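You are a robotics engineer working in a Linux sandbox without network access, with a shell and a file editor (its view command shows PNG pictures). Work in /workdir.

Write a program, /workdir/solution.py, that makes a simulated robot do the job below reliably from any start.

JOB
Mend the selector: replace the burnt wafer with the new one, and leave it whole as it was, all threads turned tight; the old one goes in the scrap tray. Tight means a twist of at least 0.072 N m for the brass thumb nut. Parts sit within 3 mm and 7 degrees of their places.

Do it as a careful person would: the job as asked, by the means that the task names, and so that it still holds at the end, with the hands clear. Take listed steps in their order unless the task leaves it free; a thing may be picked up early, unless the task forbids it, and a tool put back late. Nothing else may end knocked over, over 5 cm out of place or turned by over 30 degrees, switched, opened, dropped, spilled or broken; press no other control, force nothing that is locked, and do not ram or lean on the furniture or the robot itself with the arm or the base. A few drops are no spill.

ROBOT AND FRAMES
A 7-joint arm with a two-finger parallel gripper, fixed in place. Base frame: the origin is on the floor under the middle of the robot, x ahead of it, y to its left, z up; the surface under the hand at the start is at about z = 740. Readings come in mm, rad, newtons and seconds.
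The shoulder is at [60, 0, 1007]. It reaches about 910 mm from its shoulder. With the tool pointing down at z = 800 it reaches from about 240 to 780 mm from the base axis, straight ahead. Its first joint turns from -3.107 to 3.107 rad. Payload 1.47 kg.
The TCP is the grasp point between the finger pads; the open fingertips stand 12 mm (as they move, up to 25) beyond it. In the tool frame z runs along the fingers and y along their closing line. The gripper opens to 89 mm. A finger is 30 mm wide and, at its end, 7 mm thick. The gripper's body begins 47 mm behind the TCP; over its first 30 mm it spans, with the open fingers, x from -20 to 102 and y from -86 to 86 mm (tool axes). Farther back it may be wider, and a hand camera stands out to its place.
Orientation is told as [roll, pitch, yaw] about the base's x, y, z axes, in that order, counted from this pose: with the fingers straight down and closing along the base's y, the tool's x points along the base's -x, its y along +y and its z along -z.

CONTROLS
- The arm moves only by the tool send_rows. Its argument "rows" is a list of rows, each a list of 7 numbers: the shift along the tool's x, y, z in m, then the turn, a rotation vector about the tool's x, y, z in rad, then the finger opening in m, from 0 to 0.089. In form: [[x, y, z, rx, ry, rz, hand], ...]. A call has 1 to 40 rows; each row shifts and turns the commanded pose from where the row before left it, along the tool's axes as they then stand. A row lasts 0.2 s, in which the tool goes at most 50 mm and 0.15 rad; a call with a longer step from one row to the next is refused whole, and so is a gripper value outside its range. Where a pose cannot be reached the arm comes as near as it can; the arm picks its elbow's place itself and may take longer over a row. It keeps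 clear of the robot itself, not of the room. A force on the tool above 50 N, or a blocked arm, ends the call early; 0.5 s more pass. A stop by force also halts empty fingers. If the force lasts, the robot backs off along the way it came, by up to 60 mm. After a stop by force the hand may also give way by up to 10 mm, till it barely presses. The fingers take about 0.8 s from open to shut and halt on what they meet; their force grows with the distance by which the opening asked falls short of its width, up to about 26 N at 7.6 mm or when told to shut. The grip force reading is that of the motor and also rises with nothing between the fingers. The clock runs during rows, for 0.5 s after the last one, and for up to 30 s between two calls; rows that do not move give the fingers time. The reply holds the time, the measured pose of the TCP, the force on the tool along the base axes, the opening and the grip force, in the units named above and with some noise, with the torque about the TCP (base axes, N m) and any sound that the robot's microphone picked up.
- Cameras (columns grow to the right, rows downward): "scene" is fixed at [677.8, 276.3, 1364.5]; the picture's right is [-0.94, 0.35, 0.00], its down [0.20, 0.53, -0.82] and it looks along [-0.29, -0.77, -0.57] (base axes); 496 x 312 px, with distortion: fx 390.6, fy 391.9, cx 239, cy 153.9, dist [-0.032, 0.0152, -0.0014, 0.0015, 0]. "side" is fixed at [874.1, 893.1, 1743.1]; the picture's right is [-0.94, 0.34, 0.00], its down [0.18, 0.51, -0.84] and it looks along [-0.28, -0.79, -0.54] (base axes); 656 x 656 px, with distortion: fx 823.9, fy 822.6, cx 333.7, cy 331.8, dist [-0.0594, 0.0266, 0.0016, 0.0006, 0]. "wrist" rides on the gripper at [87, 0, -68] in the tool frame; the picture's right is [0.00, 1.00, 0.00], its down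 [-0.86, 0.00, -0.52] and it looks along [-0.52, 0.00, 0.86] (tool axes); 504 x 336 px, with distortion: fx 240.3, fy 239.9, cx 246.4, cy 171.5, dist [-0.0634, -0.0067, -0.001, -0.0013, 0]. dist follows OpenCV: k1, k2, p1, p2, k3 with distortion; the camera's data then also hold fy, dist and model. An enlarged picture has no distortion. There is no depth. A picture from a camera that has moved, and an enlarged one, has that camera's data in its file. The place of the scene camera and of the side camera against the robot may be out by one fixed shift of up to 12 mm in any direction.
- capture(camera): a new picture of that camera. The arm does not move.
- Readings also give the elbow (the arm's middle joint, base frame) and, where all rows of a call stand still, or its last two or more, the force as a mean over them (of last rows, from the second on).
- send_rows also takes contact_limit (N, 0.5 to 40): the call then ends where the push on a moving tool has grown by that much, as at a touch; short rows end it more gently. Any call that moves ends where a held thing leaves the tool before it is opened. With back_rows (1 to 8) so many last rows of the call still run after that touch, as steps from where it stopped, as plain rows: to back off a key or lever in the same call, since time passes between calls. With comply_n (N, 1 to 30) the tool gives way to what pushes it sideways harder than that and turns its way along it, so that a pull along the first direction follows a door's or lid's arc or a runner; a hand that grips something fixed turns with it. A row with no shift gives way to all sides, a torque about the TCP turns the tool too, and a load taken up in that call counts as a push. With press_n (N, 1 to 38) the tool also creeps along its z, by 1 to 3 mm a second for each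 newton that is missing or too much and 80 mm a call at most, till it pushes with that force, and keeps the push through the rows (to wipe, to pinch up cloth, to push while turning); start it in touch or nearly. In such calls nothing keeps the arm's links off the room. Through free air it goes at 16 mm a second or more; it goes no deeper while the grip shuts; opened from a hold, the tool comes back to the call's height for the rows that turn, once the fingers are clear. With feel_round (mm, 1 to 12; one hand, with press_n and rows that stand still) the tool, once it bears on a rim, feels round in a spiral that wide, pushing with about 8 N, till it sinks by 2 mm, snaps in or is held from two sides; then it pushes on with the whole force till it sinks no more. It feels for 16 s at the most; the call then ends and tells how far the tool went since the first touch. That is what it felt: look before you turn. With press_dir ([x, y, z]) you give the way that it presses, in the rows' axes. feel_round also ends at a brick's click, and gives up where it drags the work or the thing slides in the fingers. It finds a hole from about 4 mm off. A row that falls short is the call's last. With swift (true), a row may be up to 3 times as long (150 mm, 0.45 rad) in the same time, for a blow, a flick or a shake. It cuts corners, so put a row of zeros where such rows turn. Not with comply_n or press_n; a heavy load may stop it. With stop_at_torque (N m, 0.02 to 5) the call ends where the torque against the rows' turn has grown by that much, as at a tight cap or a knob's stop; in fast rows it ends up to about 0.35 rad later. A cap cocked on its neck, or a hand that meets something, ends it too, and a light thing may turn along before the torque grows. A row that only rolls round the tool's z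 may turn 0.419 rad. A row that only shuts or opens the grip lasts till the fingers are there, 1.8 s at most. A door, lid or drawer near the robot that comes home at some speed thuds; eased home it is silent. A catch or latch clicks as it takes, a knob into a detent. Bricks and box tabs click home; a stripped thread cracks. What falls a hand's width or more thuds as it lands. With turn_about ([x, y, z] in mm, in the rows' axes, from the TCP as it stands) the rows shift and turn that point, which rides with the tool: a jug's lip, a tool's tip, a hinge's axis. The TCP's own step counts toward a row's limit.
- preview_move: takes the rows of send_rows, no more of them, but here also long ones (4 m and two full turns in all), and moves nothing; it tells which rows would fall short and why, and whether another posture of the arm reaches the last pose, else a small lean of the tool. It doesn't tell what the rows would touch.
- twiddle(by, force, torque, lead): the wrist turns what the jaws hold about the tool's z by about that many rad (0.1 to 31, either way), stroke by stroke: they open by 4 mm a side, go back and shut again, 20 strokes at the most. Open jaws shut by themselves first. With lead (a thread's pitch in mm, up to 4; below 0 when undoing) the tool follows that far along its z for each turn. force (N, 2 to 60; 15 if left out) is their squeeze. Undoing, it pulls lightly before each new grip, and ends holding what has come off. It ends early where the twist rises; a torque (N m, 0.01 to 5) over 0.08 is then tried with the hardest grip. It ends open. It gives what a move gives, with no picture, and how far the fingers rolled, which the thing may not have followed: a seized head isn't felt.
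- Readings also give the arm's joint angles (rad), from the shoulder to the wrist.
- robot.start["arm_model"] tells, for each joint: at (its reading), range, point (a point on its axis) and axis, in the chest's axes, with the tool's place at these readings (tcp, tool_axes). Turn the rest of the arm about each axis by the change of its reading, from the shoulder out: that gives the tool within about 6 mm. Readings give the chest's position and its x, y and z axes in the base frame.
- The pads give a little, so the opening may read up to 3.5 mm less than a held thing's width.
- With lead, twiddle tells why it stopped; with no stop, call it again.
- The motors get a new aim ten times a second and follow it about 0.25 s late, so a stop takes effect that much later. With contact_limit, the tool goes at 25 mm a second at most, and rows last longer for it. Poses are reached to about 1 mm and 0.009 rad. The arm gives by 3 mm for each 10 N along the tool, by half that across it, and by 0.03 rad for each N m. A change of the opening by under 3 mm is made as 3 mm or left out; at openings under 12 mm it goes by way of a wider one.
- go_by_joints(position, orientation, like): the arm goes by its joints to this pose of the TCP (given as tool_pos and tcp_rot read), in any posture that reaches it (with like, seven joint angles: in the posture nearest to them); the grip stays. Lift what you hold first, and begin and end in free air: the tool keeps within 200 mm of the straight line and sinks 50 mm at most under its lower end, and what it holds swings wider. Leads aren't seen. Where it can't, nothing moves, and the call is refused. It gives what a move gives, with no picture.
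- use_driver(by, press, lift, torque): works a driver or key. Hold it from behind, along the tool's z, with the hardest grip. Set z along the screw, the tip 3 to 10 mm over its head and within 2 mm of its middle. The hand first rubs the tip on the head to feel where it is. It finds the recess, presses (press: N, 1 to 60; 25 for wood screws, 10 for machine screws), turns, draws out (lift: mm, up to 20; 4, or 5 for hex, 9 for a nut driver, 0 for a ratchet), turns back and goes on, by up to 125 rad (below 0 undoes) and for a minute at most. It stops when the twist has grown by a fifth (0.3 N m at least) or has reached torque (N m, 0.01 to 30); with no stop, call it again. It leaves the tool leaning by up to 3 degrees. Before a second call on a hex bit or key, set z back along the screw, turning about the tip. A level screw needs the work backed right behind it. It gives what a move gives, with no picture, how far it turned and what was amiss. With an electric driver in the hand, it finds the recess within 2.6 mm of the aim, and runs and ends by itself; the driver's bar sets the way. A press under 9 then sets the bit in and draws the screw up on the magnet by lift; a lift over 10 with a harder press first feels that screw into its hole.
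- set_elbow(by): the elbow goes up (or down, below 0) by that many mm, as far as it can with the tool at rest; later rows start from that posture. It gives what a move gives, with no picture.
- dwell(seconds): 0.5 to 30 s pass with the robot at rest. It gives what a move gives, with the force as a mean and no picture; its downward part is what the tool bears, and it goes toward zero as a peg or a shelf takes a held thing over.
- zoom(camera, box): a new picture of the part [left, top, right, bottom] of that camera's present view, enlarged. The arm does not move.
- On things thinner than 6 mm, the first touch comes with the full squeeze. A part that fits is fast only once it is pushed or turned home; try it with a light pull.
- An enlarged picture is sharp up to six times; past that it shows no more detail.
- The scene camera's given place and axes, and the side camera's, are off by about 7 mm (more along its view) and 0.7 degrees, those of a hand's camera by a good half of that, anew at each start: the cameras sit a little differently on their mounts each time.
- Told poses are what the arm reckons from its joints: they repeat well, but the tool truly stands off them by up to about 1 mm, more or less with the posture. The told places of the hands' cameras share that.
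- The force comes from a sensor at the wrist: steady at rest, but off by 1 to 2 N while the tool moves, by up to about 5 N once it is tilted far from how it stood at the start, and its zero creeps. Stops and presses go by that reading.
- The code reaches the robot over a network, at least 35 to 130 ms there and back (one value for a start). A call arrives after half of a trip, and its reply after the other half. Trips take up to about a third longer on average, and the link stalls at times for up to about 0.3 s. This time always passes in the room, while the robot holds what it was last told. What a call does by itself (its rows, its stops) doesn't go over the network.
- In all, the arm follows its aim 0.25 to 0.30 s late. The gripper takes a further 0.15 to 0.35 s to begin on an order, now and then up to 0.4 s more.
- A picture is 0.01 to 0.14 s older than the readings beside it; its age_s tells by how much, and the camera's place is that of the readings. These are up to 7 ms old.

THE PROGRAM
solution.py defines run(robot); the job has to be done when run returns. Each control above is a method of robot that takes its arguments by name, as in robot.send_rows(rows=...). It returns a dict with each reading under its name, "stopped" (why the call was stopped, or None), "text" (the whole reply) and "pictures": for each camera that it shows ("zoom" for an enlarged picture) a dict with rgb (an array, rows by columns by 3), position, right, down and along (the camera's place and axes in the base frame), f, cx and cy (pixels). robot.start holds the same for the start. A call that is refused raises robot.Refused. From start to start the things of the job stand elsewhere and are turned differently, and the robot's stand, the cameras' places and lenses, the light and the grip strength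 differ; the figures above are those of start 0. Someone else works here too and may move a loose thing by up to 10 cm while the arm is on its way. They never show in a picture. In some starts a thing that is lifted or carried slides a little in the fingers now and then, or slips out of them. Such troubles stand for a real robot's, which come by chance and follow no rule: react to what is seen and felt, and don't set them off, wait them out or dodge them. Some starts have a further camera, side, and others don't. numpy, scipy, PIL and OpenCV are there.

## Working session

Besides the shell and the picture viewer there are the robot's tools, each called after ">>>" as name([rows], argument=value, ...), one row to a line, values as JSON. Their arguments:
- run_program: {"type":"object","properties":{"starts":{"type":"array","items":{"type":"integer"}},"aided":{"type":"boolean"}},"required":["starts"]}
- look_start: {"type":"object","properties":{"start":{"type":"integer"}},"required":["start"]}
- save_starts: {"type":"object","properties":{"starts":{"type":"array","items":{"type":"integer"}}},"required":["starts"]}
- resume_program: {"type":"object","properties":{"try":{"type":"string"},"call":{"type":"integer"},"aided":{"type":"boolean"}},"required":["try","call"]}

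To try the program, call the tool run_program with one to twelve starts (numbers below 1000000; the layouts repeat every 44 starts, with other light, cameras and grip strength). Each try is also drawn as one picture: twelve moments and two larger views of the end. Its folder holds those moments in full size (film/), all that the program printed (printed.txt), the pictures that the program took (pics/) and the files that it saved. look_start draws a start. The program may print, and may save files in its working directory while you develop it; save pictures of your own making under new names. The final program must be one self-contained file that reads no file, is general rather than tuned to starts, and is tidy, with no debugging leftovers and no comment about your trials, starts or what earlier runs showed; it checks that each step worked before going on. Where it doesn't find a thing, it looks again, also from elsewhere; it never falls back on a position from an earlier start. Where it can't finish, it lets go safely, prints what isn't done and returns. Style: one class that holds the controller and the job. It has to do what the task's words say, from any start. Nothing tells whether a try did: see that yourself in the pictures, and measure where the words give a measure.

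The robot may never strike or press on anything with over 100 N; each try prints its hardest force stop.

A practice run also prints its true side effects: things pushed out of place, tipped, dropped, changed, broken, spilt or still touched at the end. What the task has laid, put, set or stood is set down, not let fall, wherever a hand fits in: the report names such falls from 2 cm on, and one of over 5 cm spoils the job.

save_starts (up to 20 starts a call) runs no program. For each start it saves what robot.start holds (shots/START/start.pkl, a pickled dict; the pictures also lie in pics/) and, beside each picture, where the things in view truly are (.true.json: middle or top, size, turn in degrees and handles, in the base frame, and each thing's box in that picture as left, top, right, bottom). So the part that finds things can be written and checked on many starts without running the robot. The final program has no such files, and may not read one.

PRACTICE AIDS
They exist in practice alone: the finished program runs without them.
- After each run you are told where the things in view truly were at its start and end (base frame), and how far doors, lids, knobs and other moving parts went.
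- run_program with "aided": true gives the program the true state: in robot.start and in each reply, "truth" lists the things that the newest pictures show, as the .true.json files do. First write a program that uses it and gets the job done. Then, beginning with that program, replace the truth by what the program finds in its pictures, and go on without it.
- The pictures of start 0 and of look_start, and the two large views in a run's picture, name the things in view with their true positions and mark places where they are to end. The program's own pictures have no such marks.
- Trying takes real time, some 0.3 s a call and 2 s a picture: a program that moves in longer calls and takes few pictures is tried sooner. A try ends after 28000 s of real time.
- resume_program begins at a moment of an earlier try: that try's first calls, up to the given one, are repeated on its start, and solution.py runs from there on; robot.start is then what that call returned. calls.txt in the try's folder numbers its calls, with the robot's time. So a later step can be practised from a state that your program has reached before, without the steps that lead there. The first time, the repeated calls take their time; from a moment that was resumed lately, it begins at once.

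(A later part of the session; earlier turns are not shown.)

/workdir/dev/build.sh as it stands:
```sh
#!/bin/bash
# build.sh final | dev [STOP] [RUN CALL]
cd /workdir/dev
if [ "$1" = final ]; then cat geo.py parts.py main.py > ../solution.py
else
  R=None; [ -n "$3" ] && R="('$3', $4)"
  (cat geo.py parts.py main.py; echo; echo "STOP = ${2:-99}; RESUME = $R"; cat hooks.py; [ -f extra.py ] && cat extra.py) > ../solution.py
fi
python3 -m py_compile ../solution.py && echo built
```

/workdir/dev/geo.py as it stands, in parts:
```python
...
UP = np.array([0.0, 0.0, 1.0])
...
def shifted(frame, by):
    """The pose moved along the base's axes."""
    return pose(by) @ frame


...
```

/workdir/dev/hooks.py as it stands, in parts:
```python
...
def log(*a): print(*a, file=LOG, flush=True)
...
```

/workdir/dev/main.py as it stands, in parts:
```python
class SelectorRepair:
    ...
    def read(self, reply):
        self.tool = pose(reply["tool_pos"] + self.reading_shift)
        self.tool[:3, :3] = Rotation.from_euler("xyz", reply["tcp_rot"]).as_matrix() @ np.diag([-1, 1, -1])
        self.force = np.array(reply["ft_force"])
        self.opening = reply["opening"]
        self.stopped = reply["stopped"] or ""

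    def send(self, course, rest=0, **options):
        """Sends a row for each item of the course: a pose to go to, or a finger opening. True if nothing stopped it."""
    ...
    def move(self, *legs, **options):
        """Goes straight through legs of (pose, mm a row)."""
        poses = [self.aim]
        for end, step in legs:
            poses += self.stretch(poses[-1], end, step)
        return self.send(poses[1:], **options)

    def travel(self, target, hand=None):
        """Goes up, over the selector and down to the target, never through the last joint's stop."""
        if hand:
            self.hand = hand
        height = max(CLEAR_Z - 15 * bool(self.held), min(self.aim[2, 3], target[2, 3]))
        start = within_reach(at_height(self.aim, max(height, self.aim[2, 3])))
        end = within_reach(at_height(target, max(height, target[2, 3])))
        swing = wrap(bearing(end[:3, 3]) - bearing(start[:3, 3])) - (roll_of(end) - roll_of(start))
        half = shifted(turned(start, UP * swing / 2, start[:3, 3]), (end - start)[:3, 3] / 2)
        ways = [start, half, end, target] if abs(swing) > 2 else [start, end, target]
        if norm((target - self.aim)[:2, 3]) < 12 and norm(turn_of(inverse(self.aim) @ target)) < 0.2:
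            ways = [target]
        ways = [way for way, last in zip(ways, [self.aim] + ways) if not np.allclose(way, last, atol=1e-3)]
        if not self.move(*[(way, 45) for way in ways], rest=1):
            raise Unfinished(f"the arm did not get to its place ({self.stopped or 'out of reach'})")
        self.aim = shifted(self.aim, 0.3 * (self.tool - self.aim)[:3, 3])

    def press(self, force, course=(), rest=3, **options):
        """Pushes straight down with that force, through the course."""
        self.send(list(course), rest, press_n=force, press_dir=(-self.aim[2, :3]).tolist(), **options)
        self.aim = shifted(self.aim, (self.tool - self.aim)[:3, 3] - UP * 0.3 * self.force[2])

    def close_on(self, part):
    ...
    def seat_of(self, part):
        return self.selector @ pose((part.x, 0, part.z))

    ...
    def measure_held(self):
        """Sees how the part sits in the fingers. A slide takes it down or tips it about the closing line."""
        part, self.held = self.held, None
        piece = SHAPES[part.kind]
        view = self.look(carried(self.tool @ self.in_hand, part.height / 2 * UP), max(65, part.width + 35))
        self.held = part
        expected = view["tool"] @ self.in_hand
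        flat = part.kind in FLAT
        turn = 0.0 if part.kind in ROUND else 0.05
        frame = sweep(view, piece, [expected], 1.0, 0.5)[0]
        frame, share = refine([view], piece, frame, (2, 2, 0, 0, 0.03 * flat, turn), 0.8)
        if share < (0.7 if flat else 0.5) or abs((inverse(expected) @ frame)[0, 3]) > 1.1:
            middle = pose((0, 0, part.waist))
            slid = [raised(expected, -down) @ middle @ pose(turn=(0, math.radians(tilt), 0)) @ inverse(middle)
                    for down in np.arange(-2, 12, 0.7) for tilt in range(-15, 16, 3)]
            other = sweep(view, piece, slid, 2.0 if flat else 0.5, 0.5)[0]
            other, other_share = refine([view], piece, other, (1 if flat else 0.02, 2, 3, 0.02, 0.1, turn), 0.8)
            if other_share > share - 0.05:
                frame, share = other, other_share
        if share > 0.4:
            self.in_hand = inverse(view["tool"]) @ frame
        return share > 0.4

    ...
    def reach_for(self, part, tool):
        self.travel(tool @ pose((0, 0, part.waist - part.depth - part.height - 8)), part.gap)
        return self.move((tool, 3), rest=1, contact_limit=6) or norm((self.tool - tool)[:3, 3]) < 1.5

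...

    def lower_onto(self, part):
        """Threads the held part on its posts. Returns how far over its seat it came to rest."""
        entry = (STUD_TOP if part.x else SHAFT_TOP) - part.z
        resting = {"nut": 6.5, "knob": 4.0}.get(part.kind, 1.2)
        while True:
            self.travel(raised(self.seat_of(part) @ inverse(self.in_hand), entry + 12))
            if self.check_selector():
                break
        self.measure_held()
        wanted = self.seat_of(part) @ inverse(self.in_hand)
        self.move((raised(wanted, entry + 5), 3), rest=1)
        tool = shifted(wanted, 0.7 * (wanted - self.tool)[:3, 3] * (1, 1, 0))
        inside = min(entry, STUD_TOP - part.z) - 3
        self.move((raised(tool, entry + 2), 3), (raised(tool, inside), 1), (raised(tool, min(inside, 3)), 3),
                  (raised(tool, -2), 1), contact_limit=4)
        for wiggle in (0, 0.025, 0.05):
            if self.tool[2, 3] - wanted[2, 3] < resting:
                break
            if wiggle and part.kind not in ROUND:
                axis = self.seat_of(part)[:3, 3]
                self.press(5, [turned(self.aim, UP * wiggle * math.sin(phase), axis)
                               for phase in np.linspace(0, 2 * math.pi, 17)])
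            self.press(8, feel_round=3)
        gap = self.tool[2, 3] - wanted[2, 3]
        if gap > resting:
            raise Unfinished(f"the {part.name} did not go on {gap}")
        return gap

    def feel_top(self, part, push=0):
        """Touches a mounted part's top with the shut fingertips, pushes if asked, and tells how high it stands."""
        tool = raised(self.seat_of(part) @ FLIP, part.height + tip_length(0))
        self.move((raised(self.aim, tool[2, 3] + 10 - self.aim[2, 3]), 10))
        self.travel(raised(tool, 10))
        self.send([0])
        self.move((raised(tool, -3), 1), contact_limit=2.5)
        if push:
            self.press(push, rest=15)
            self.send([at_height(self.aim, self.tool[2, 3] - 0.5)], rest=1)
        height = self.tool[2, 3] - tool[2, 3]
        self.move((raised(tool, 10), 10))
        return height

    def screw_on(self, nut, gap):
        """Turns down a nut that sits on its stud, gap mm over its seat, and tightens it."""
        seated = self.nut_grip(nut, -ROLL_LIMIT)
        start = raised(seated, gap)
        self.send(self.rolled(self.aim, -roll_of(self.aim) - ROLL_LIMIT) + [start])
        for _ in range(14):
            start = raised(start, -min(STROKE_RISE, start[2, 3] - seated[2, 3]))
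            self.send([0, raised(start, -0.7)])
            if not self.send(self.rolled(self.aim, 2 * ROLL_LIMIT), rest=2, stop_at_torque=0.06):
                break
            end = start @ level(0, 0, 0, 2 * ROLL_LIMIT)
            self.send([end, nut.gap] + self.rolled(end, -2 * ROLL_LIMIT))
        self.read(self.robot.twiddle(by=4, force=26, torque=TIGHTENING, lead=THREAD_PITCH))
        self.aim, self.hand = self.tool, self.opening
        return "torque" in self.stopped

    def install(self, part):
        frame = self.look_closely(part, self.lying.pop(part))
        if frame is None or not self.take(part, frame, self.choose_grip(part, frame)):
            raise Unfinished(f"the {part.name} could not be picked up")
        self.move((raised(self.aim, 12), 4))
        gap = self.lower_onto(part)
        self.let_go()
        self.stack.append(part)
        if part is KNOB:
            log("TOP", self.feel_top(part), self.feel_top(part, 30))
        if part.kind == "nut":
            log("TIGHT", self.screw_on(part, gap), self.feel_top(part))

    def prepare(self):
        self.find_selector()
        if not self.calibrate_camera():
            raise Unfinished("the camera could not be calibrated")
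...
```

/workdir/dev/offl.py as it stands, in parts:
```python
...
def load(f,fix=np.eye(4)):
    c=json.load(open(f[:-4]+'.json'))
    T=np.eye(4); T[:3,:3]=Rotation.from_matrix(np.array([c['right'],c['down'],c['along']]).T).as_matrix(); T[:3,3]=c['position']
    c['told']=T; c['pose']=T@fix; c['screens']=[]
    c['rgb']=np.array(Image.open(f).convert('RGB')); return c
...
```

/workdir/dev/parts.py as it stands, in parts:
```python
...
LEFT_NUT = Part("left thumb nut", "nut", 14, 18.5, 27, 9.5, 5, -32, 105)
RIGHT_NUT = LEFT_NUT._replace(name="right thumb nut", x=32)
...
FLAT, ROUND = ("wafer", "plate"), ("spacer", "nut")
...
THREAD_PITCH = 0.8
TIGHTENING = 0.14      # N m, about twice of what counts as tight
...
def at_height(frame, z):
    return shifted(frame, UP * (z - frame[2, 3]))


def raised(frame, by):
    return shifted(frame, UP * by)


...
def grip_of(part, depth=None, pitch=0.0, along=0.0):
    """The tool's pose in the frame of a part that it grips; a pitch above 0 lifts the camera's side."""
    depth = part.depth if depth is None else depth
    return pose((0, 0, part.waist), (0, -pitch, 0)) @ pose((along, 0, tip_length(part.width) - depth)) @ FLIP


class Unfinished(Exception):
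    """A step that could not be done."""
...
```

```bash
cd /workdir; for d in runs/021_*; do echo $d; grep -E '^==|!!|TOP|TIGHT|REFUSED|heard|went since' $d/log.txt | cut -c1-200; head -3 $d/printed.txt | cut -c1-300; done
```

```text
runs/021_start10
== STEP 0 prepare [] at call 0 cpu 1
== STEP 1 remove ['knob'] at call 18 cpu 9
      TEXT heard: pop
== STEP 2 remove ['right thumb nut'] at call 28 cpu 9
== STEP 3 remove ['left thumb nut'] at call 56 cpu 9
== STEP 4 remove ['scale plate'] at call 84 cpu 9
== STEP 5 remove ['right spacer'] at call 94 cpu 9
== STEP 6 remove ['left spacer'] at call 104 cpu 10
== STEP 7 remove ['burnt wafer'] at call 114 cpu 10
== STEP 8 install ['new wafer'] at call 124 cpu 10
      TEXT the tool went since the first touch: [0.1, 0.4, -24.7]
== STEP 9 install ['left spacer'] at call 137 cpu 10
      TEXT the tool went since the first touch: [-0.9, 1.0, 0.2]
== STEP 10 install ['right spacer'] at call 150 cpu 10
      TEXT the tool went since the first touch: [0.0, 0.9, -33.0]
== STEP 11 install ['scale plate'] at call 163 cpu 10
== STEP 12 install ['left thumb nut'] at call 175 cpu 10
      TEXT the tool went since the first touch: [0.0, 0.6, -5.0]
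TIGHT True 0.4552424963728754
== STEP 13 install ['right thumb nut'] at call 215 cpu 11
      TEXT the tool went since the first touch: [-0.1, 1.1, -5.4]
TIGHT True -0.24201009085004443
== STEP 14 install ['knob'] at call 258 cpu 11
      TEXT heard: snap
TOP 0.8753951870628498 -0.4246048129371047
== END 284 offset [-1.05  0.68  2.13] [-0.36 -0.03  0.23] selector [ 477.73 -406.39  740.  ]
runs/021_start25
== STEP 0 prepare [] at call 0 cpu 0
== STEP 1 remove ['knob'] at call 18 cpu 9
      TEXT heard: pop
== STEP 2 remove ['right thumb nut'] at call 28 cpu 9
== STEP 3 remove ['left thumb nut'] at call 56 cpu 9
== STEP 4 remove ['scale plate'] at call 84 cpu 9
== STEP 5 remove ['right spacer'] at call 94 cpu 10
== STEP 6 remove ['left spacer'] at call 104 cpu 10
== STEP 7 remove ['burnt wafer'] at call 114 cpu 10
== STEP 8 install ['new wafer'] at call 124 cpu 10
== STEP 9 install ['left spacer'] at call 136 cpu 10
      TEXT the tool went since the first touch: [-0.8, 1.1, 0.1]
== STEP 10 install ['right spacer'] at call 149 cpu 10
      TEXT the tool went since the first touch: [-0.9, 0.8, 0.0]
== STEP 11 install ['scale plate'] at call 162 cpu 11
== STEP 12 install ['left thumb nut'] at call 174 cpu 11
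      TEXT the tool went since the first touch: [0.0, 0.5, -5.2]
TIGHT True 1.0770834468729618
== STEP 13 install ['right thumb nut'] at call 217 cpu 11
      TEXT the tool went since the first touch: [-0.4, 0.6, -5.5]
TIGHT True 0.9172446732862909
== STEP 14 install ['knob'] at call 260 cpu 11
      TEXT the tool went since the first touch: [-0.6, 0.9, 0.2]
      TEXT heard: snap
TOP 2.321634889255506 1.0216348892554379
Traceback (most recent call last):
```

```bash
cd /workdir; for d in runs/021_*; do echo $d; sed -n '/STEP 8/,$p' $d/log.txt | grep -E 'lower_onto|went since|feel_top|TRUTH' | grep -v 'travel<' | sed 's/<install//; s/lower_onto/LO/' | cut -c1-150; done; tail -4 runs/021_start25/log.txt | cut -c1-200
```

```text
runs/021_start10
      TRUTH new wafer [189. -92.  37.] yaw -19 tilt 0
    132 FIT check_selector<LO selector (-0.06 0.21 0.00 | 0.0 0.0 -0.0) q0.91 hand [  0.8    0.22 152.42] [0.09 0.01 0.2 ]
    133 FIT measure_held<LO wafer (-0.87 0.83 132.79 | -0.1 0.4 -0.3) q0.79 hand [-0.13 -0.16 19.72] [-0.    0.43 -0.12]
134 t314 move<LO (-0.08 -0.03 145.92 | 0.2 -0.4 -0.3) F0.6,0.0,0.0  Mz0.010 o49.9/27 j7 1.48 
      TRUTH new wafer [  1.  -0. 104.] yaw 0 tilt 0
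135 t318 move<LO (0.06 -0.03 120.42 | 0.2 -0.3 -0.3) F0.2,-0.2,0.6  Mz0.010 o49.9/28 j7 1.46 row 18: the force on the tool changed by as much as was a
      TRUTH new wafer [ 1. -0. 79.] yaw 0 tilt 0
136 t323 press<LO (-0.36 -0.17 95.52 | 0.0 -1.1 0.1) F0.3,-0.1,0.7 m4.5 Mz0.000 o49.9/28 j7 1.46 row 3: it sank and bears again, or is held from two s
      TEXT the tool went since the first touch: [0.1, 0.4, -24.7]
    145 FIT check_selector<LO selector (0.66 -0.03 0.00 | 0.0 0.0 -0.0) q0.82 hand [ 32.34   0.38 156.48] [-0.01 -0.04  0.06]
    146 FIT measure_held<LO spacer (-32.23 0.07 126.28 | 0.0 0.0 -0.1) q0.53 hand [-0.71  0.21 30.22] [ 0.  0. -0.]
147 t338 move<LO (-31.04 1.07 150.33 | 0.0 0.0 -0.1) F0.3,0.3,-0.2  Mz0.000 o12.1/28 j7 1.51 
148 t340 move<LO (-31.74 0.08 144.43 | 0.0 0.0 -0.1) F0.2,-0.2,0.2  Mz0.000 o12.1/28 j7 1.51 row 9: the force on the tool changed by as much as was as
149 t349 press<LO (-32.10 -1.12 111.93 | 1.2 0.2 0.0) F-0.0,0.6,0.7 m5.3 Mz0.000 o12.1/28 j7 1.49 row 3: it sank and bears again, or is held from two 
      TEXT the tool went since the first touch: [-0.9, 1.0, 0.2]
    158 FIT check_selector<LO selector (0.10 -0.10 0.00 | 0.0 0.0 0.2) q0.80 hand [-31.36  -0.42 157.34] [0.16 0.05 0.22]
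    159 FIT measure_held<LO spacer (30.86 -0.47 126.72 | -0.2 -0.1 -0.0) q0.57 hand [-0.51  0.26 30.62] [-0.  0.  0.]
160 t364 move<LO (32.66 0.07 150.92 | -0.2 -0.1 -0.1) F0.4,0.3,0.0  Mz0.000 o12.1/27 j7 1.37 
161 t366 move<LO (32.17 0.00 145.22 | -0.2 -0.1 -0.1) F-0.1,0.2,-0.1  Mz0.000 o12.1/29 j7 1.37 row 8: the force on the tool changed by as much as was 
162 t370 press<LO (31.96 -0.35 112.12 | 0.2 0.1 -0.0) F0.2,0.1,0.6 m3.0 Mz0.000 o12.1/28 j7 1.35 row 3: it sank and bears again, or is held from two s
      TEXT the tool went since the first touch: [0.0, 0.9, -33.0]
    171 FIT check_selector<LO selector (0.08 0.01 0.00 | 0.0 0.0 0.1) q0.73 hand [  1.66   1.06 154.92] [-0.03  0.01  0.1 ]
    172 FIT measure_held<LO plate (-1.32 0.85 132.37 | 0.0 0.2 -0.2) q0.87 hand [ 0.26 -0.01 22.52] [-0.    0.2  -0.12]
173 t385 move<LO (0.06 0.54 148.62 | 0.0 0.0 -0.0) F0.7,0.4,-0.7  Mz0.010 o52.1/28 j7 1.42 
174 t390 move<LO (-0.43 0.32 123.12 | 0.0 0.0 -0.0) F0.3,0.3,0.4  Mz0.010 o52.1/28 j7 1.41 row 21: the force on the tool changed by as much as was ask
    183 FIT check_selector<LO selector (0.27 0.14 0.00 | 0.0 0.0 -0.0) q0.83 hand [ 31.74   0.94 156.76] [-0.18 -0.04  0.04]
    184 FIT measure_held<LO nut (-32.65 0.83 126.73 | 0.2 0.0 -0.1) q0.58 hand [-1.29 -0.1  30.02] [ 0.  0. -0.]
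185 t404 move<LO (-30.69 -0.70 150.01 | 0.1 0.0 -0.1) F0.2,0.2,-0.3  Mz0.000 o18.3/28 j7 1.47 
186 t406 move<LO (-31.68 0.00 143.81 | 0.1 0.0 -0.1) F-0.1,-0.1,0.2  Mz0.000 o18.3/28 j7 1.47 row 8: the force on the tool changed by as much as was a
187 t412 press<LO (-31.90 0.07 138.91 | -0.8 0.0 -0.3) F-0.4,-0.1,0.2 m6.8 Mz0.010 o18.3/28 j7 1.47 row 3: it sank and bears again, or is held from tw
      TEXT the tool went since the first touch: [0.0, 0.6, -5.0]
211 t490 move<feel_top (-32.81 -0.71 153.51 | 0.0 -0.1 -169.2) F0.3,0.3,0.2  Mz0.010 o28.8/0 j7 -1.68 
213 t497 feel_top (-32.32 -0.64 153.91 | 0.1 0.0 -0.1) F0.4,0.3,0.4 m0.2 Mz0.010 o0.0/23 j7 1.48 
214 t501 move<feel_top (-32.60 -0.78 143.91 | 0.0 0.0 -0.1) F0.4,-0.1,1.1  Mz0.010 o0.0/22 j7 1.48 row 14: the force on the tool changed by as much as
215 t502 move<feel_top (-33.10 -0.42 152.91 | 0.0 0.0 -0.1) F0.3,0.3,0.1  Mz0.010 o0.0/23 j7 1.48 
    223 FIT check_selector<LO selector (-0.08 -0.01 0.00 | 0.0 0.0 0.1) q0.72 hand [-31.85   0.67 158.02] [-0.07 -0.05  0.3 ]
    224 FIT measure_held<LO nut (32.19 0.51 128.07 | 0.1 0.0 -0.2) q0.58 hand [ 0.29 -0.13 29.81] [0. 0. 0.]
225 t514 move<LO (30.77 -0.15 150.02 | 0.1 0.0 -0.1) F0.4,0.1,0.1  Mz0.010 o18.9/28 j7 1.35 
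226 t517 move<LO (31.83 0.20 144.02 | 0.0 0.1 -0.1) F-0.2,0.1,0.3  Mz0.010 o18.9/28 j7 1.35 row 9: the force on the tool changed by as much as was ask
227 t525 press<LO (30.84 -0.50 138.82 | 0.4 -0.1 -0.1) F-0.0,1.0,1.0 m7.2 Mz0.020 o18.9/28 j7 1.34 row 3: it sank and bears again, or is held from two
      TEXT the tool went since the first touch: [-0.1, 1.1, -5.4]
254 t614 move<feel_top (31.76 -0.29 153.92 | -0.2 -0.1 -176.0) F0.4,0.8,0.0  Mz0.000 o28.8/0 j7 -1.69 
256 t621 feel_top (31.97 -0.79 153.42 | 0.1 -0.1 -0.3) F0.2,0.8,0.2 m0.2 Mz0.010 o0.0/23 j7 1.36 
257 t625 move<feel_top (31.61 -0.15 143.22 | 0.1 -0.1 -0.3) F0.1,0.3,0.8  Mz0.010 o0.0/23 j7 1.36 row 13: the force on the tool changed by as much as 
258 t626 move<feel_top (31.68 -0.36 153.52 | 0.2 -0.1 -0.3) F0.4,0.5,0.2  Mz0.010 o0.0/23 j7 1.36 
    266 FIT check_selector<LO selector (0.54 0.02 0.00 | 0.0 0.0 0.1) q0.76 hand [  1.21  -0.01 162.25] [-0.01  0.08  0.39]
    267 FIT measure_held<LO knob (-0.23 0.01 132.31 | 0.0 -0.1 -3.0) q0.64 hand [ 0.52 -0.12 29.93] [ 0.    0.   -2.69]
268 t638 move<LO (-1.05 -0.04 155.53 | -0.0 -0.1 2.2) F0.3,0.6,0.1  Mz0.010 o23.6/28 j7 1.38 
269 t642 move<LO (-0.63 -0.32 139.13 | -0.0 -0.1 2.2) F-0.1,0.6,0.7  Mz0.020 o23.6/28 j7 1.37 row 18: the force on the tool changed by as much as was 
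271 t645 move<feel_top (0.08 -0.32 162.33 | 0.1 -0.1 2.2) F0.3,0.6,-0.1  Mz0.010 o39.7/0 j7 1.38 
273 t648 feel_top (0.01 -0.11 162.13 | 0.0 -0.1 -0.3) F0.4,0.6,0.1 m0.0 Mz0.010 o0.0/22 j7 1.42 
274 t650 move<feel_top (0.29 0.18 153.33 | 0.0 -0.1 -0.3) F0.4,0.8,1.1  Mz0.010 o0.0/22 j7 1.41 row 11: the force on the tool changed by as much as wa
275 t651 move<feel_top (-0.06 -0.74 162.23 | 0.0 0.0 -0.4) F0.4,0.8,0.2  Mz0.010 o0.0/23 j7 1.42 
276 t652 move<feel_top (0.08 -0.46 162.23 | 0.0 -0.1 -0.3) F0.3,0.6,0.2 m0.1 Mz0.020 o0.0/23 j7 1.42 
278 t654 feel_top (0.08 -0.46 162.23 | 0.0 -0.1 -0.3) F0.2,0.6,0.1 m0.1 Mz0.010 o0.0/23 j7 1.42 
279 t657 move<feel_top (0.15 0.18 153.03 | 0.0 -0.1 -0.3) F0.1,0.4,0.8  Mz0.020 o0.0/22 j7 1.41 row 12: the force on the tool changed by as much as wa
280 t660 press<feel_top (0.43 1.31 152.03 | 0.5 0.1 -0.3) F-0.6,-11.2,29.3 m26.1 Mz0.070 o0.0/22 j7 1.41 
281 t662 feel_top (0.36 0.95 152.03 | 0.2 -0.1 -0.1) F0.4,-6.4,17.5  Mz0.030 o0.0/23 j7 1.41 
282 t663 move<feel_top (-0.48 -1.45 152.13 | -0.1 -0.2 -0.3) F0.4,1.3,1.0  Mz0.010 o0.0/23 j7 1.41 
runs/021_start25
      TRUTH new wafer [247. -33.  37.] yaw 1 tilt 0
    132 FIT check_selector<LO selector (0.43 0.05 0.00 | 0.0 0.0 0.0) q0.97 hand [-46.01   0.51 146.77] [-0.08 19.99 -0.16]
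    133 FIT measure_held<LO wafer (-0.91 0.36 134.51 | 0.0 -0.7 0.0) q0.69 hand [-1.26  0.03 19.96] [-0.04 19.3  -0.12]
    133 FIT measure_held<LO wafer (-1.45 0.45 133.10 | 0.2 0.8 0.1) q0.87 hand [-2.25 -0.07 21.1 ] [ 0.18 20.75 -0.07]
134 t314 move<LO (-5.26 -0.06 146.66 | -0.2 -20.7 0.2) F0.1,0.1,0.2  Mz-0.020 o49.9/28 j7 1.50 
      TRUTH new wafer [-0.  1. 79.] yaw 0 tilt 1
135 t321 move<LO (-6.25 0.08 96.36 | -0.3 -20.7 0.2) F2.1,-1.5,2.3  Mz0.010 o49.9/28 j7 1.55 
    144 FIT check_selector<LO selector (-0.36 0.09 0.00 | 0.0 0.0 0.0) q0.83 hand [ 33.22   0.67 157.66] [-0.14  0.07 -0.25]
    145 FIT measure_held<LO spacer (-33.62 0.13 127.06 | 0.1 -0.1 0.3) q0.62 hand [ 0.12  0.15 30.56] [0. 0. 0.]
146 t334 move<LO (-33.90 0.07 151.06 | 0.2 -0.1 0.3) F-0.1,-0.1,0.1  Mz-0.010 o12.1/28 j7 1.35 
147 t337 move<LO (-32.20 0.35 144.56 | 0.1 0.0 0.3) F-0.3,-0.3,0.0  Mz-0.010 o12.1/28 j7 1.34 row 9: the force on the tool changed by as much as was a
148 t346 press<LO (-32.62 -1.20 112.26 | 1.3 -0.1 0.3) F-1.9,-0.1,1.0 m6.0 Mz0.000 o12.1/28 j7 1.33 row 3: it sank and bears again, or is held from tw
      TEXT the tool went since the first touch: [-0.8, 1.1, 0.1]
    157 FIT check_selector<LO selector (-0.54 -0.03 0.00 | 0.0 0.0 0.3) q0.82 hand [-32.26  -0.12 157.31] [ 0.17 -0.08  0.33]
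    158 FIT measure_held<LO spacer (31.42 0.15 126.69 | -0.2 0.1 0.0) q0.59 hand [-0.36  0.22 30.76] [-0.  0. -0.]
159 t360 move<LO (32.00 0.55 151.28 | -0.1 0.1 0.1) F0.1,-0.1,0.4  Mz0.000 o12.1/28 j7 1.25 
      TRUTH switch spacer [ 32.   1. 109.] yaw 0 tilt 0
160 t363 move<LO (32.14 0.27 130.38 | -0.1 0.1 -0.0) F-0.1,-0.6,0.0  Mz0.000 o12.1/28 j7 1.25 row 12: the force on the tool changed by as much as was 
161 t370 press<LO (31.93 -0.93 112.38 | 1.1 -0.1 0.0) F-0.0,0.1,0.5 m6.3 Mz-0.010 o12.1/28 j7 1.23 row 3: it sank and bears again, or is held from two
      TEXT the tool went since the first touch: [-0.9, 0.8, 0.0]
      TRUTH scale plate [  -0. -204.   13.] yaw 0 tilt 0
    170 FIT check_selector<LO selector (-0.61 -0.76 0.00 | 0.0 0.0 0.2) q0.68 hand [ -1.28   0.33 156.78] [0.07 0.06 0.06]
    171 FIT measure_held<LO plate (-0.68 -0.30 132.65 | -0.1 0.3 -0.0) q0.91 hand [-1.24  0.02 24.05] [-0.    0.37 -0.17]
172 t384 move<LO (0.73 0.02 149.73 | 0.0 -0.1 0.2) F-0.1,-0.4,-0.3  Mz0.000 o51.9/28 j7 1.28 
173 t389 move<LO (1.02 0.02 123.43 | 0.0 -0.1 0.2) F0.1,-0.7,1.7  Mz-0.010 o51.9/27 j7 1.28 
    182 FIT check_selector<LO selector (0.34 -0.04 0.00 | 0.0 0.0 -0.0) q0.85 hand [ 32.3    0.1  157.33] [ 0.04  0.05 -0.14]
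    183 FIT measure_held<LO nut (-32.23 0.27 127.63 | -0.0 -0.1 0.1) q0.67 hand [-0.12 -0.1  30.03] [0. 0. 0.]
184 t402 move<LO (-32.21 0.21 149.94 | 0.0 -0.1 0.2) F0.3,-0.3,0.3  Mz0.000 o18.7/28 j7 1.32 
185 t404 move<LO (-32.07 -0.35 144.54 | 0.0 -0.1 0.2) F0.1,-0.3,0.5  Mz-0.010 o18.7/27 j7 1.32 row 8: the force on the tool changed by as much as was 
186 t410 press<LO (-32.64 -0.21 139.24 | -0.9 0.0 -0.0) F-0.4,-1.0,1.5 m7.1 Mz0.000 o18.7/28 j7 1.33 row 3: it sank and bears again, or is held from t
      TEXT the tool went since the first touch: [0.0, 0.5, -5.2]
213 t494 move<feel_top (-31.86 -1.13 153.04 | -0.1 0.0 128.8) F0.4,-0.2,0.3  Mz0.000 o28.8/0 j7 -0.82 
215 t500 feel_top (-31.65 -0.63 153.84 | 0.1 0.0 0.3) F0.3,-0.7,0.3 m0.4 Mz0.000 o0.0/23 j7 1.30 
216 t503 move<feel_top (-32.00 -0.56 144.54 | 0.1 0.0 0.3) F0.0,-0.1,0.6  Mz0.000 o0.0/23 j7 1.30 row 14: the force on the tool changed by as much as 
217 t504 move<feel_top (-31.36 -0.49 152.54 | 0.0 0.0 0.3) F0.1,-0.3,-0.3  Mz-0.020 o0.0/22 j7 1.30 
    225 FIT check_selector<LO selector (-0.48 -0.39 0.00 | 0.0 0.0 0.2) q0.77 hand [-33.07   0.33 156.9 ] [-0.06 -0.07 -0.06]
    226 FIT measure_held<LO nut (31.96 0.01 127.02 | 0.1 0.1 0.2) q0.72 hand [-0.58 -0.03 29.85] [0. 0. 0.]
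227 t516 move<LO (32.48 -0.08 150.18 | 0.1 0.0 0.3) F0.1,-0.6,-0.1  Mz0.000 o18.7/28 j7 1.22 
228 t518 move<LO (32.20 0.20 143.58 | 0.1 0.0 0.3) F-0.8,-3.6,0.1  Mz0.010 o18.7/28 j7 1.22 row 8: the force on the tool changed by as much as was ask
229 t520 press<LO (32.27 -0.29 138.88 | 0.2 0.2 0.3) F-0.2,-0.1,1.0 m5.5 Mz0.000 o18.7/28 j7 1.21 row 3: it sank and bears again, or is held from two 
      TEXT the tool went since the first touch: [-0.4, 0.6, -5.5]
256 t606 move<feel_top (32.34 -0.65 152.78 | -0.1 -0.1 126.1) F0.5,-0.6,-0.2  Mz0.000 o28.8/0 j7 -0.89 
258 t612 feel_top (31.84 0.27 153.08 | 0.1 -0.2 0.3) F0.1,-0.3,0.4 m0.4 Mz0.000 o0.0/23 j7 1.23 
259 t615 move<feel_top (31.70 0.41 144.38 | 0.1 -0.2 0.3) F0.1,-0.8,1.0  Mz0.000 o0.0/23 j7 1.23 row 12: the force on the tool changed by as much as w
260 t616 move<feel_top (31.56 0.27 153.78 | 0.1 -0.2 0.2) F0.3,-0.4,-0.1  Mz-0.010 o0.0/23 j7 1.23 
    268 FIT check_selector<LO selector (0.00 -0.42 0.00 | 0.0 0.0 0.0) q0.72 hand [ -0.73   0.18 162.74] [ 0.01  0.23 -0.  ]
    269 FIT measure_held<LO knob (-0.32 -0.02 132.65 | 0.0 -0.2 -1.7) q0.70 hand [-0.56 -0.17 30.37] [ 0.    0.   -1.71]
270 t628 move<LO (1.16 0.17 156.38 | 0.1 -0.3 1.6) F0.5,-0.5,0.3  Mz0.000 o23.5/28 j7 1.23 
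271 t630 move<LO (0.17 -0.11 148.88 | 0.0 -0.3 1.6) F0.4,-0.6,0.2  Mz0.000 o23.5/28 j7 1.23 row 10: the force on the tool changed by as much as was as
272 t637 press<LO (0.17 -1.25 139.78 | 1.2 -0.2 2.2) F0.7,0.4,1.3 m7.0 Mz0.000 o23.5/28 j7 1.21 row 3: it sank and bears again, or is held from two si
      TEXT the tool went since the first touch: [-0.6, 0.9, 0.2]
274 t640 move<feel_top (0.17 -1.95 162.78 | 1.2 -0.2 2.2) F0.5,-0.5,0.3  Mz0.000 o39.6/0 j7 1.22 
276 t642 feel_top (-0.19 0.10 162.78 | -0.1 0.1 -0.1) F0.3,-0.3,0.3 m0.2 Mz-0.010 o0.0/23 j7 1.26 
277 t645 move<feel_top (-0.26 0.31 154.78 | -0.2 0.1 -0.1) F0.3,-0.4,1.2  Mz0.000 o0.0/22 j7 1.26 row 12: the force on the tool changed by as much as 
278 t646 move<feel_top (-0.12 0.17 161.78 | -0.2 0.1 -0.1) F0.3,-0.1,0.0  Mz0.000 o0.0/23 j7 1.26 
279 t647 move<feel_top (-0.19 0.24 162.88 | -0.1 0.1 -0.1) F0.6,-0.3,0.0 m0.1 Mz-0.010 o0.0/23 j7 1.26 
281 t648 feel_top (-0.26 0.17 162.68 | -0.1 0.1 -0.1) F0.7,-0.3,0.0 m0.0 Mz-0.010 o0.0/23 j7 1.26 
282 t651 move<feel_top (0.10 0.24 154.78 | -0.2 0.1 -0.1) F0.6,-0.6,0.7  Mz0.000 o0.0/23 j7 1.26 row 11: the force on the tool changed by as much as w
283 t655 press<feel_top (0.16 0.88 153.38 | 0.7 0.0 -0.0) F-2.1,-11.2,30.1 m25.4 Mz-0.030 o0.0/22 j7 1.26 
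284 t656 feel_top (0.02 0.73 153.48 | 0.7 -0.2 0.1) F-1.0,-6.4,20.3  Mz0.010 o0.0/22 j7 1.25 
285 t657 move<feel_top (0.09 0.66 153.48 | 0.6 -0.2 -0.0) F0.6,2.6,8.3  Mz-0.020 o0.0/22 j7 1.25 
284 t656 feel_top<install (0.02 0.73 153.48 | 0.7 -0.2 0.1) F-1.0,-6.4,20.3  Mz0.010 o0.0/22 j7 1.25 
285 t657 move<feel_top<install (0.09 0.66 153.48 | 0.6 -0.2 -0.0) F0.6,2.6,8.3  Mz-0.020 o0.0/22 j7 1.25 
TOP 2.321634889255506 1.0216348892554379
286 t658 move<travel (-10.78 -5.31 203.58 | -0.7 0.1 -0.0) F0.4,-0.6,0.3  Mz0.000 o88.9/0 j7 1.29 
```

```bash
cd /workdir; sed -n '/STEP 11/,/STEP 14/p' runs/021_start10/log.txt | grep -E 'screw_on|TEXT|TIGHT' | sed 's/<install//' | awk '!/o2[5-9]\.[0-9]\/0 j7 -1\.9/' | cut -c1-170 | awk 'NR<=70'; python3 - <<'E'
import pickle,glob
for f in sorted(glob.glob('/workdir/runs/021_start10/view_*.pkl'))[-7:]:
    v=pickle.load(open(f,'rb')); print(f[-7:-4],[(t['name'][:8],t['centre'][2],t['tilt'],t['foot_top_z']) for t in v['truth'] if ('nut' in t['name'] or 'plate' in t['name'] or 'new' in t['name']) and 800<t['centre'][2]<860])
E
```

```text
      TEXT the tool went since the first touch: [0.0, 0.6, -5.0]
189 t416 screw_on (-32.32 0.64 138.71 | 0.1 0.0 -116.9) F0.4,0.4,-0.3  Mz0.010 o26.7/0 j7 -2.53 
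190 t418 screw_on (-31.90 0.35 138.71 | 0.1 0.0 -116.9) F1.0,-1.3,3.0  Mz0.000 o18.9/28 j7 -2.53 
191 t422 screw_on (-32.46 0.07 138.01 | -0.1 0.0 -55.3) F-0.1,-0.2,2.3 m2.3 Mz-0.010 o18.9/28 j7 2.35 
192 t426 screw_on (-32.74 0.35 136.71 | -0.1 0.2 -117.0) F0.4,0.3,-0.2  Mz0.010 o26.7/0 j7 -2.54 
193 t428 screw_on (-31.75 0.21 138.01 | -0.1 0.2 -117.0) F1.1,-1.6,3.2  Mz0.000 o18.3/28 j7 -2.54 
194 t432 screw_on (-32.96 0.42 137.41 | -0.2 0.1 -54.9) F-2.1,-0.0,2.4 m2.3 Mz0.000 o18.3/27 j7 2.35 
195 t436 screw_on (-32.67 0.42 137.01 | 0.0 -0.1 -116.9) F0.4,0.4,0.0  Mz0.010 o26.7/0 j7 -2.54 
196 t438 screw_on (-32.11 0.28 137.01 | 0.0 -0.1 -117.0) F0.7,-0.4,1.9  Mz0.010 o18.3/28 j7 -2.54 
197 t441 screw_on (-32.67 0.42 136.31 | -0.2 0.0 -55.0) F-0.1,0.2,2.5 m2.7 Mz0.000 o18.3/28 j7 2.34 
198 t445 screw_on (-32.82 0.85 136.71 | 0.0 -0.2 -116.9) F-0.1,0.4,0.3  Mz0.010 o26.7/0 j7 -2.54 
199 t447 screw_on (-31.68 0.57 135.81 | 0.1 -0.2 -117.0) F0.7,-0.1,2.3  Mz0.000 o18.3/28 j7 -2.54 
200 t451 screw_on (-32.67 0.42 135.31 | -0.2 0.0 -55.0) F-1.8,0.6,2.7 m2.5 Mz0.000 o18.3/28 j7 2.35 
201 t455 screw_on (-31.54 0.43 136.31 | -0.2 -0.1 -117.0) F0.6,0.2,0.4  Mz0.010 o26.7/0 j7 -2.54 
202 t456 screw_on (-31.83 0.14 135.01 | -0.2 -0.2 -117.0) F0.5,-0.4,2.1  Mz-0.010 o18.3/28 j7 -2.53 
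203 t460 screw_on (-32.67 0.14 134.21 | -0.1 0.0 -55.3) F-1.6,-1.9,0.2 m0.4 Mz0.010 o18.3/28 j7 2.35 
204 t465 screw_on (-31.97 0.71 135.31 | -0.1 -0.1 -116.9) F0.8,0.4,0.0  Mz0.010 o27.6/0 j7 -2.54 
205 t466 screw_on (-31.97 0.00 134.81 | 0.0 -0.1 -116.9) F0.4,-0.5,2.3  Mz0.000 o18.9/28 j7 -2.54 
206 t470 screw_on (-32.74 0.07 134.11 | 0.0 0.1 -55.0) F-0.4,-0.5,2.7 m2.7 Mz0.020 o18.9/28 j7 2.35 
207 t474 screw_on (-32.96 0.42 134.31 | 0.1 0.0 -117.0) F0.3,0.1,0.3  Mz0.000 o26.7/0 j7 -2.53 
208 t476 screw_on (-32.25 0.28 134.41 | 0.3 0.0 -117.1) F0.6,-0.2,2.3  Mz0.000 o18.9/28 j7 -2.53 
209 t477 screw_on (-32.32 -0.49 134.01 | 0.1 0.0 -163.5) F-0.7,1.1,0.2  Mz-0.120 o18.3/28 j7 -1.77 row 4: the torque grew by the amount asked; the commanded pose i
210 t489 screw_on (-32.89 -0.64 133.91 | 0.0 -0.1 -169.2) F0.4,0.6,0.2 m0.2 Mz0.010 o28.8/0 j7 -1.68 t the wrist rose to the torque asked for
      TEXT fingers rolled: 0.017 | strokes: 2
TIGHT True 0.4552424963728754
      TEXT the tool went since the first touch: [-0.1, 1.1, -5.4]
229 t530 screw_on (31.54 -0.50 138.82 | 0.1 -0.2 -123.4) F-0.0,0.3,0.2  Mz0.010 o26.7/0 j7 -2.55 
230 t532 screw_on (31.90 -0.29 137.62 | 0.0 -0.2 -123.4) F-0.1,-0.4,2.3  Mz0.000 o18.9/28 j7 -2.55 
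231 t536 screw_on (31.83 -0.50 137.12 | -0.1 0.0 -61.3) F-0.0,0.1,0.0 m0.0 Mz-0.010 o18.9/28 j7 2.32 
232 t540 screw_on (31.12 -0.36 137.82 | 0.1 0.2 -123.3) F-0.0,0.6,0.0  Mz0.010 o26.7/0 j7 -2.55 
233 t541 screw_on (31.47 -0.43 137.92 | 0.1 0.2 -123.4) F0.0,-1.3,3.7  Mz0.000 o18.9/28 j7 -2.55 
234 t545 screw_on (31.76 -0.43 137.32 | 0.0 0.2 -61.3) F-0.3,-0.3,2.9 m2.7 Mz0.000 o18.9/28 j7 2.32 
235 t549 screw_on (31.97 -0.08 137.32 | -0.1 0.1 -123.0) F0.3,0.7,0.1  Mz0.010 o26.7/0 j7 -2.56 
236 t551 screw_on (31.76 -0.15 136.82 | -0.2 0.0 -123.2) F0.1,-0.4,2.2  Mz0.010 o18.3/28 j7 -2.56 
237 t555 screw_on (31.83 -0.22 136.32 | -0.2 0.1 -61.6) F-0.1,-0.2,2.8 m2.7 Mz0.000 o18.3/28 j7 2.32 
238 t559 screw_on (31.47 -0.01 135.42 | 0.1 0.0 -123.2) F0.4,0.6,0.0  Mz0.010 o26.7/0 j7 -2.56 
239 t560 screw_on (31.83 -0.08 135.72 | 0.1 0.0 -123.3) F0.8,-0.1,2.3  Mz0.000 o18.3/28 j7 -2.56 
240 t564 screw_on (31.47 -0.15 135.12 | 0.1 0.1 -61.2) F0.6,1.1,0.4 m0.9 Mz0.000 o18.3/28 j7 2.31 
241 t568 screw_on (31.12 -0.22 135.12 | 0.0 0.2 -123.2) F0.5,0.8,0.3  Mz0.000 o26.7/0 j7 -2.56 
242 t570 screw_on (31.54 -0.50 135.32 | 0.0 0.1 -123.3) F0.7,0.0,2.4  Mz0.000 o18.3/29 j7 -2.56 
243 t574 screw_on (31.76 -0.43 134.72 | 0.0 0.2 -61.6) F0.4,-0.1,2.6 m2.6 Mz0.010 o18.3/28 j7 2.31 
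244 t578 screw_on (30.98 -0.36 134.12 | 0.2 0.0 -123.0) F0.4,0.8,-0.3  Mz0.010 o26.7/0 j7 -2.56 
245 t579 screw_on (31.61 -0.15 134.52 | 0.2 0.1 -123.2) F0.4,0.1,2.3  Mz0.020 o18.3/28 j7 -2.56 
246 t584 screw_on (31.61 -0.43 133.82 | 0.1 0.1 -61.4) F0.3,0.0,2.9 m2.9 Mz0.000 o18.3/28 j7 2.31 
247 t588 screw_on (30.91 -0.43 133.72 | 0.0 0.0 -123.0) F0.3,0.6,0.5  Mz0.020 o26.7/0 j7 -2.56 
248 t589 screw_on (31.68 -0.36 134.12 | 0.0 -0.2 -123.2) F0.4,-0.1,2.1  Mz0.020 o18.3/28 j7 -2.56 
249 t594 screw_on (31.68 -0.50 133.52 | 0.1 0.1 -61.3) F0.5,1.2,0.3 m0.6 Mz0.000 o18.3/28 j7 2.32 
250 t598 screw_on (31.83 -0.79 133.82 | -0.1 -0.2 -123.3) F0.8,0.5,0.0  Mz0.010 o26.7/0 j7 -2.56 
251 t600 screw_on (31.68 -0.36 133.42 | -0.1 0.0 -123.2) F0.1,0.6,0.2  Mz0.030 o18.9/28 j7 -2.56 
252 t601 screw_on (31.83 -0.36 133.32 | -0.1 -0.1 -168.9) F0.1,0.7,0.3  Mz-0.030 o18.3/28 j7 -1.80 row 4: the torque grew by the amount asked; the commanded pose i
253 t613 screw_on (31.76 -0.29 133.42 | -0.1 -0.1 -176.0) F0.2,0.6,0.0 m0.1 Mz0.010 o28.8/0 j7 -1.69 t the wrist rose to the torque asked for
      TEXT fingers rolled: 0.017 | strokes: 2
TIGHT True -0.24201009085004443
217 [('new wafe', 819.0, 0, [816.0, 822.0]), ('scale pl', 843.0, 0, [840.0, 846.0]), ('brass th', 853.0, 0, [846.0, 860.0])]
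223 [('new wafe', 819.0, 0, [816.0, 822.0]), ('scale pl', 843.0, 0, [840.0, 846.0]), ('brass th', 853.0, 0, [846.0, 860.0])]
224 [('new wafe', 819.0, 0, [816.0, 822.0]), ('scale pl', 843.0, 0, [840.0, 846.0]), ('brass th', 853.0, 0, [846.0, 860.0])]
260 [('new wafe', 819.0, 0, [816.0, 822.0]), ('scale pl', 843.0, 1, [840.0, 846.0]), ('brass th', 853.0, 0, [846.0, 860.0]), ('brass th', 852.0, 0, [845.0, 859.0])]
266 [('new wafe', 819.0, 0, [816.0, 822.0]), ('scale pl', 843.0, 1, [840.0, 846.0]), ('brass th', 853.0, 0, [846.0, 860.0]), ('brass th', 852.0, 0, [845.0, 859.0])]
267 [('new wafe', 819.0, 0, [816.0, 822.0]), ('scale pl', 843.0, 1, [840.0, 846.0]), ('brass th', 853.0, 0, [846.0, 860.0]), ('brass th', 852.0, 0, [845.0, 859.0])]
284 [('new wafe', 819.0, 0, [816.0, 822.0]), ('scale pl', 843.0, 1, [840.0, 846.0]), ('brass th', 853.0, 0, [846.0, 860.0]), ('brass th', 852.0, 0, [845.0, 859.0])]
```

```bash
cd /workdir; python3 - <<'E'
import pickle,glob
for run in ('021_start10','021_start25'):
  for f in sorted(glob.glob(f'/workdir/runs/{run}/view_*.pkl')):
    v=pickle.load(open(f,'rb')); n=int(f[-7:-4])
    if n in (20,30) or n>140 and 'check' in v['where']: print(n,[(t['name'][:2]+t['name'][-2:],int(t['centre'][0]),t['tilt'],[int(x)-740 for x in t['foot_top_z']]) for t in v['truth'] if 'centre' in t and 'base' not in t['name'] and 810<t['centre'][2]<860])
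E
sed -n '/STEP 12/,/STEP 14/p' runs/021_start25/log.txt | grep -E 'torque' | cut -c1-150;  sed -n '/STEP 12/,/STEP 14/p' runs/021_start25/log.txt | grep -cE 'j7 2\.'
```

```text
20 [('swer', 500, 0, [82, 100]), ('scte', 477, 0, [100, 105]), ('brut', 500, 0, [105, 119]), ('brut', 455, 0, [105, 119]), ('seob', 477, 0, [108, 128]), ('buer', 477, 0, [76, 82])]
30 [('swer', 500, 0, [82, 100]), ('scte', 477, 0, [100, 105]), ('brut', 500, 0, [105, 119]), ('brut', 455, 0, [105, 119]), ('buer', 477, 0, [76, 82])]
145 [('neer', 477, 0, [76, 82])]
158 [('swer', 499, 0, [82, 100]), ('neer', 477, 0, [76, 82])]
171 [('swer', 499, 0, [82, 100]), ('swer', 454, 0, [82, 100]), ('neer', 477, 0, [76, 82])]
183 [('swer', 499, 0, [82, 100]), ('swer', 454, 0, [82, 100]), ('neer', 477, 0, [76, 82]), ('scte', 477, 1, [99, 106])]
223 [('swer', 499, 0, [82, 100]), ('swer', 454, 0, [82, 100]), ('neer', 477, 0, [76, 82]), ('scte', 477, 0, [100, 106]), ('brut', 500, 0, [106, 120])]
266 [('swer', 500, 0, [82, 100]), ('neer', 477, 0, [76, 82]), ('scte', 477, 1, [100, 106]), ('brut', 500, 0, [106, 120]), ('brut', 455, 0, [105, 119])]
20 [('swer', 464, 0, [82, 100]), ('scte', 442, 0, [100, 105]), ('brut', 464, 0, [105, 119]), ('brut', 419, 0, [105, 119]), ('seob', 442, 0, [108, 128]), ('buer', 442, 0, [76, 82])]
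30 [('swer', 464, 0, [82, 100]), ('swer', 419, 0, [82, 100]), ('scte', 442, 0, [100, 105]), ('brut', 464, 0, [105, 119]), ('brut', 419, 0, [105, 119]), ('buer', 442, 0, [76, 82])]
144 [('neer', 442, 0, [76, 82])]
157 [('swer', 464, 0, [82, 100]), ('neer', 442, 0, [76, 82])]
170 [('swer', 464, 0, [82, 100]), ('swer', 418, 0, [82, 100]), ('neer', 442, 0, [76, 82])]
182 [('swer', 464, 0, [82, 100]), ('swer', 418, 0, [82, 100]), ('neer', 442, 0, [76, 82]), ('scte', 441, 0, [100, 105])]
225 [('swer', 464, 0, [82, 100]), ('swer', 419, 0, [82, 100]), ('neer', 442, 0, [76, 82]), ('scte', 442, 0, [100, 105]), ('brut', 464, 0, [105, 119])]
268 [('swer', 464, 0, [82, 100]), ('neer', 442, 0, [76, 82]), ('scte', 442, 0, [100, 105]), ('brut', 464, 0, [105, 119]), ('brut', 419, 0, [105, 119])]
211 t480 screw_on<install (-31.57 -0.56 134.04 | 0.1 0.0 151.5) F0.4,-1.0,0.2  Mz0.000 o18.5/27 j7 -1.20 row 5: the torque grew by the amount asked; t
212 t492 screw_on<install (-31.65 -0.63 134.04 | -0.1 0.0 128.8) F-0.1,-0.6,0.3 m0.3 Mz0.000 o28.8/0 j7 -0.82 t the wrist rose to the torque asked for
254 t593 screw_on<install (32.34 -0.79 134.88 | -0.1 -0.0 139.3) F0.8,0.4,0.2  Mz-0.020 o18.5/28 j7 -1.11 row 5: the torque grew by the amount asked; 
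255 t605 screw_on<install (32.48 -0.93 134.88 | 0.0 -0.1 126.1) F0.0,-0.1,0.3 m0.3 Mz0.000 o28.8/0 j7 -0.89 t the wrist rose to the torque asked for
14
```

```bash
cd /workdir/dev; python3 - <<'E'
s=open('main.py').read()
def rep(a,b):
    global s
    assert s.count(a)==1,(s.count(a),a)
    s=s.replace(a,b)
rep('''        if not self.move(*[(way, 45) for way in ways], rest=1):
            raise Unfinished(f"the arm did not get to its place ({self.stopped or 'out of reach'})")
''','''        arrived = self.move(*[(way, 45) for way in ways], rest=1)
        if not arrived and (self.stopped or not self.move((target, 20), rest=1, contact_limit=10)):
            raise Unfinished(f"the arm did not get to its place ({self.stopped or 'out of reach'})")
''')
rep('''        """Pushes straight down with that force, through the course."""
        self.send(list(course), rest, press_n=force, press_dir=(-self.aim[2, :3]).tolist(), **options)
        self.aim = shifted(self.aim, (self.tool - self.aim)[:3, 3] - UP * 0.3 * self.force[2])
''','''        """Pushes straight down with that force, through the course, and eases off again."""
        before = self.aim
        self.send(list(course), rest, press_n=force, press_dir=(-self.aim[2, :3]).tolist(), **options)
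        self.aim = before
        for _ in range(4):
            self.aim = shifted(self.aim, (self.tool - self.aim)[:3, 3])
            if self.force[2] < 2.5:
                break
            self.move((raised(self.aim, 0.45 * self.force[2]), 10), rest=2)
''')
rep('''        turn = 0.0 if part.kind in ROUND else 0.05
''','''        turn = 0.05 * flat
''')
rep('''                  (raised(tool, -2), 1), contact_limit=4)
        for wiggle in (0, 0.025, 0.05):
            if self.tool[2, 3] - wanted[2, 3] < resting:
                break
''','''                  (raised(tool, -2), 1), contact_limit=7)
        for wiggle in (0, 0.025, 0.05):
            if part.kind in FLAT or self.tool[2, 3] - wanted[2, 3] > resting:
                self.press(9, rest=5 + int(self.tool[2, 3] - wanted[2, 3]) // 3)
            if self.tool[2, 3] - wanted[2, 3] < resting:
                break
''')
rep('''get(part.kind, 1.2)''','''get(part.kind, 1.8)''')
rep('''            self.send([at_height(self.aim, self.tool[2, 3] - 0.5)], rest=1)
''','')
rep('''        self.read(self.robot.twiddle(by=4, force=26, torque=TIGHTENING, lead=THREAD_PITCH))
''','''        return self.tighten()

    def tighten(self):
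        self.read(self.robot.twiddle(by=4, force=26, torque=TIGHTENING, lead=THREAD_PITCH))
''')
rep('''            log("TOP", self.feel_top(part), self.feel_top(part, 30))''','''            log("TOP", self.feel_top(part, 30))''')
rep('''            log("TIGHT", self.screw_on(part, gap), self.feel_top(part))
''','''            log("TIGHT", self.screw_on(part, gap), self.feel_top(part))
        if part is RIGHT_NUT:
            self.reach_for(LEFT_NUT, self.seat_of(LEFT_NUT) @ grip_of(LEFT_NUT))
            log("TIGHT2", self.tighten())
''')
open('main.py','w').write(s)
E
./build.sh dev
```

```text
built
```

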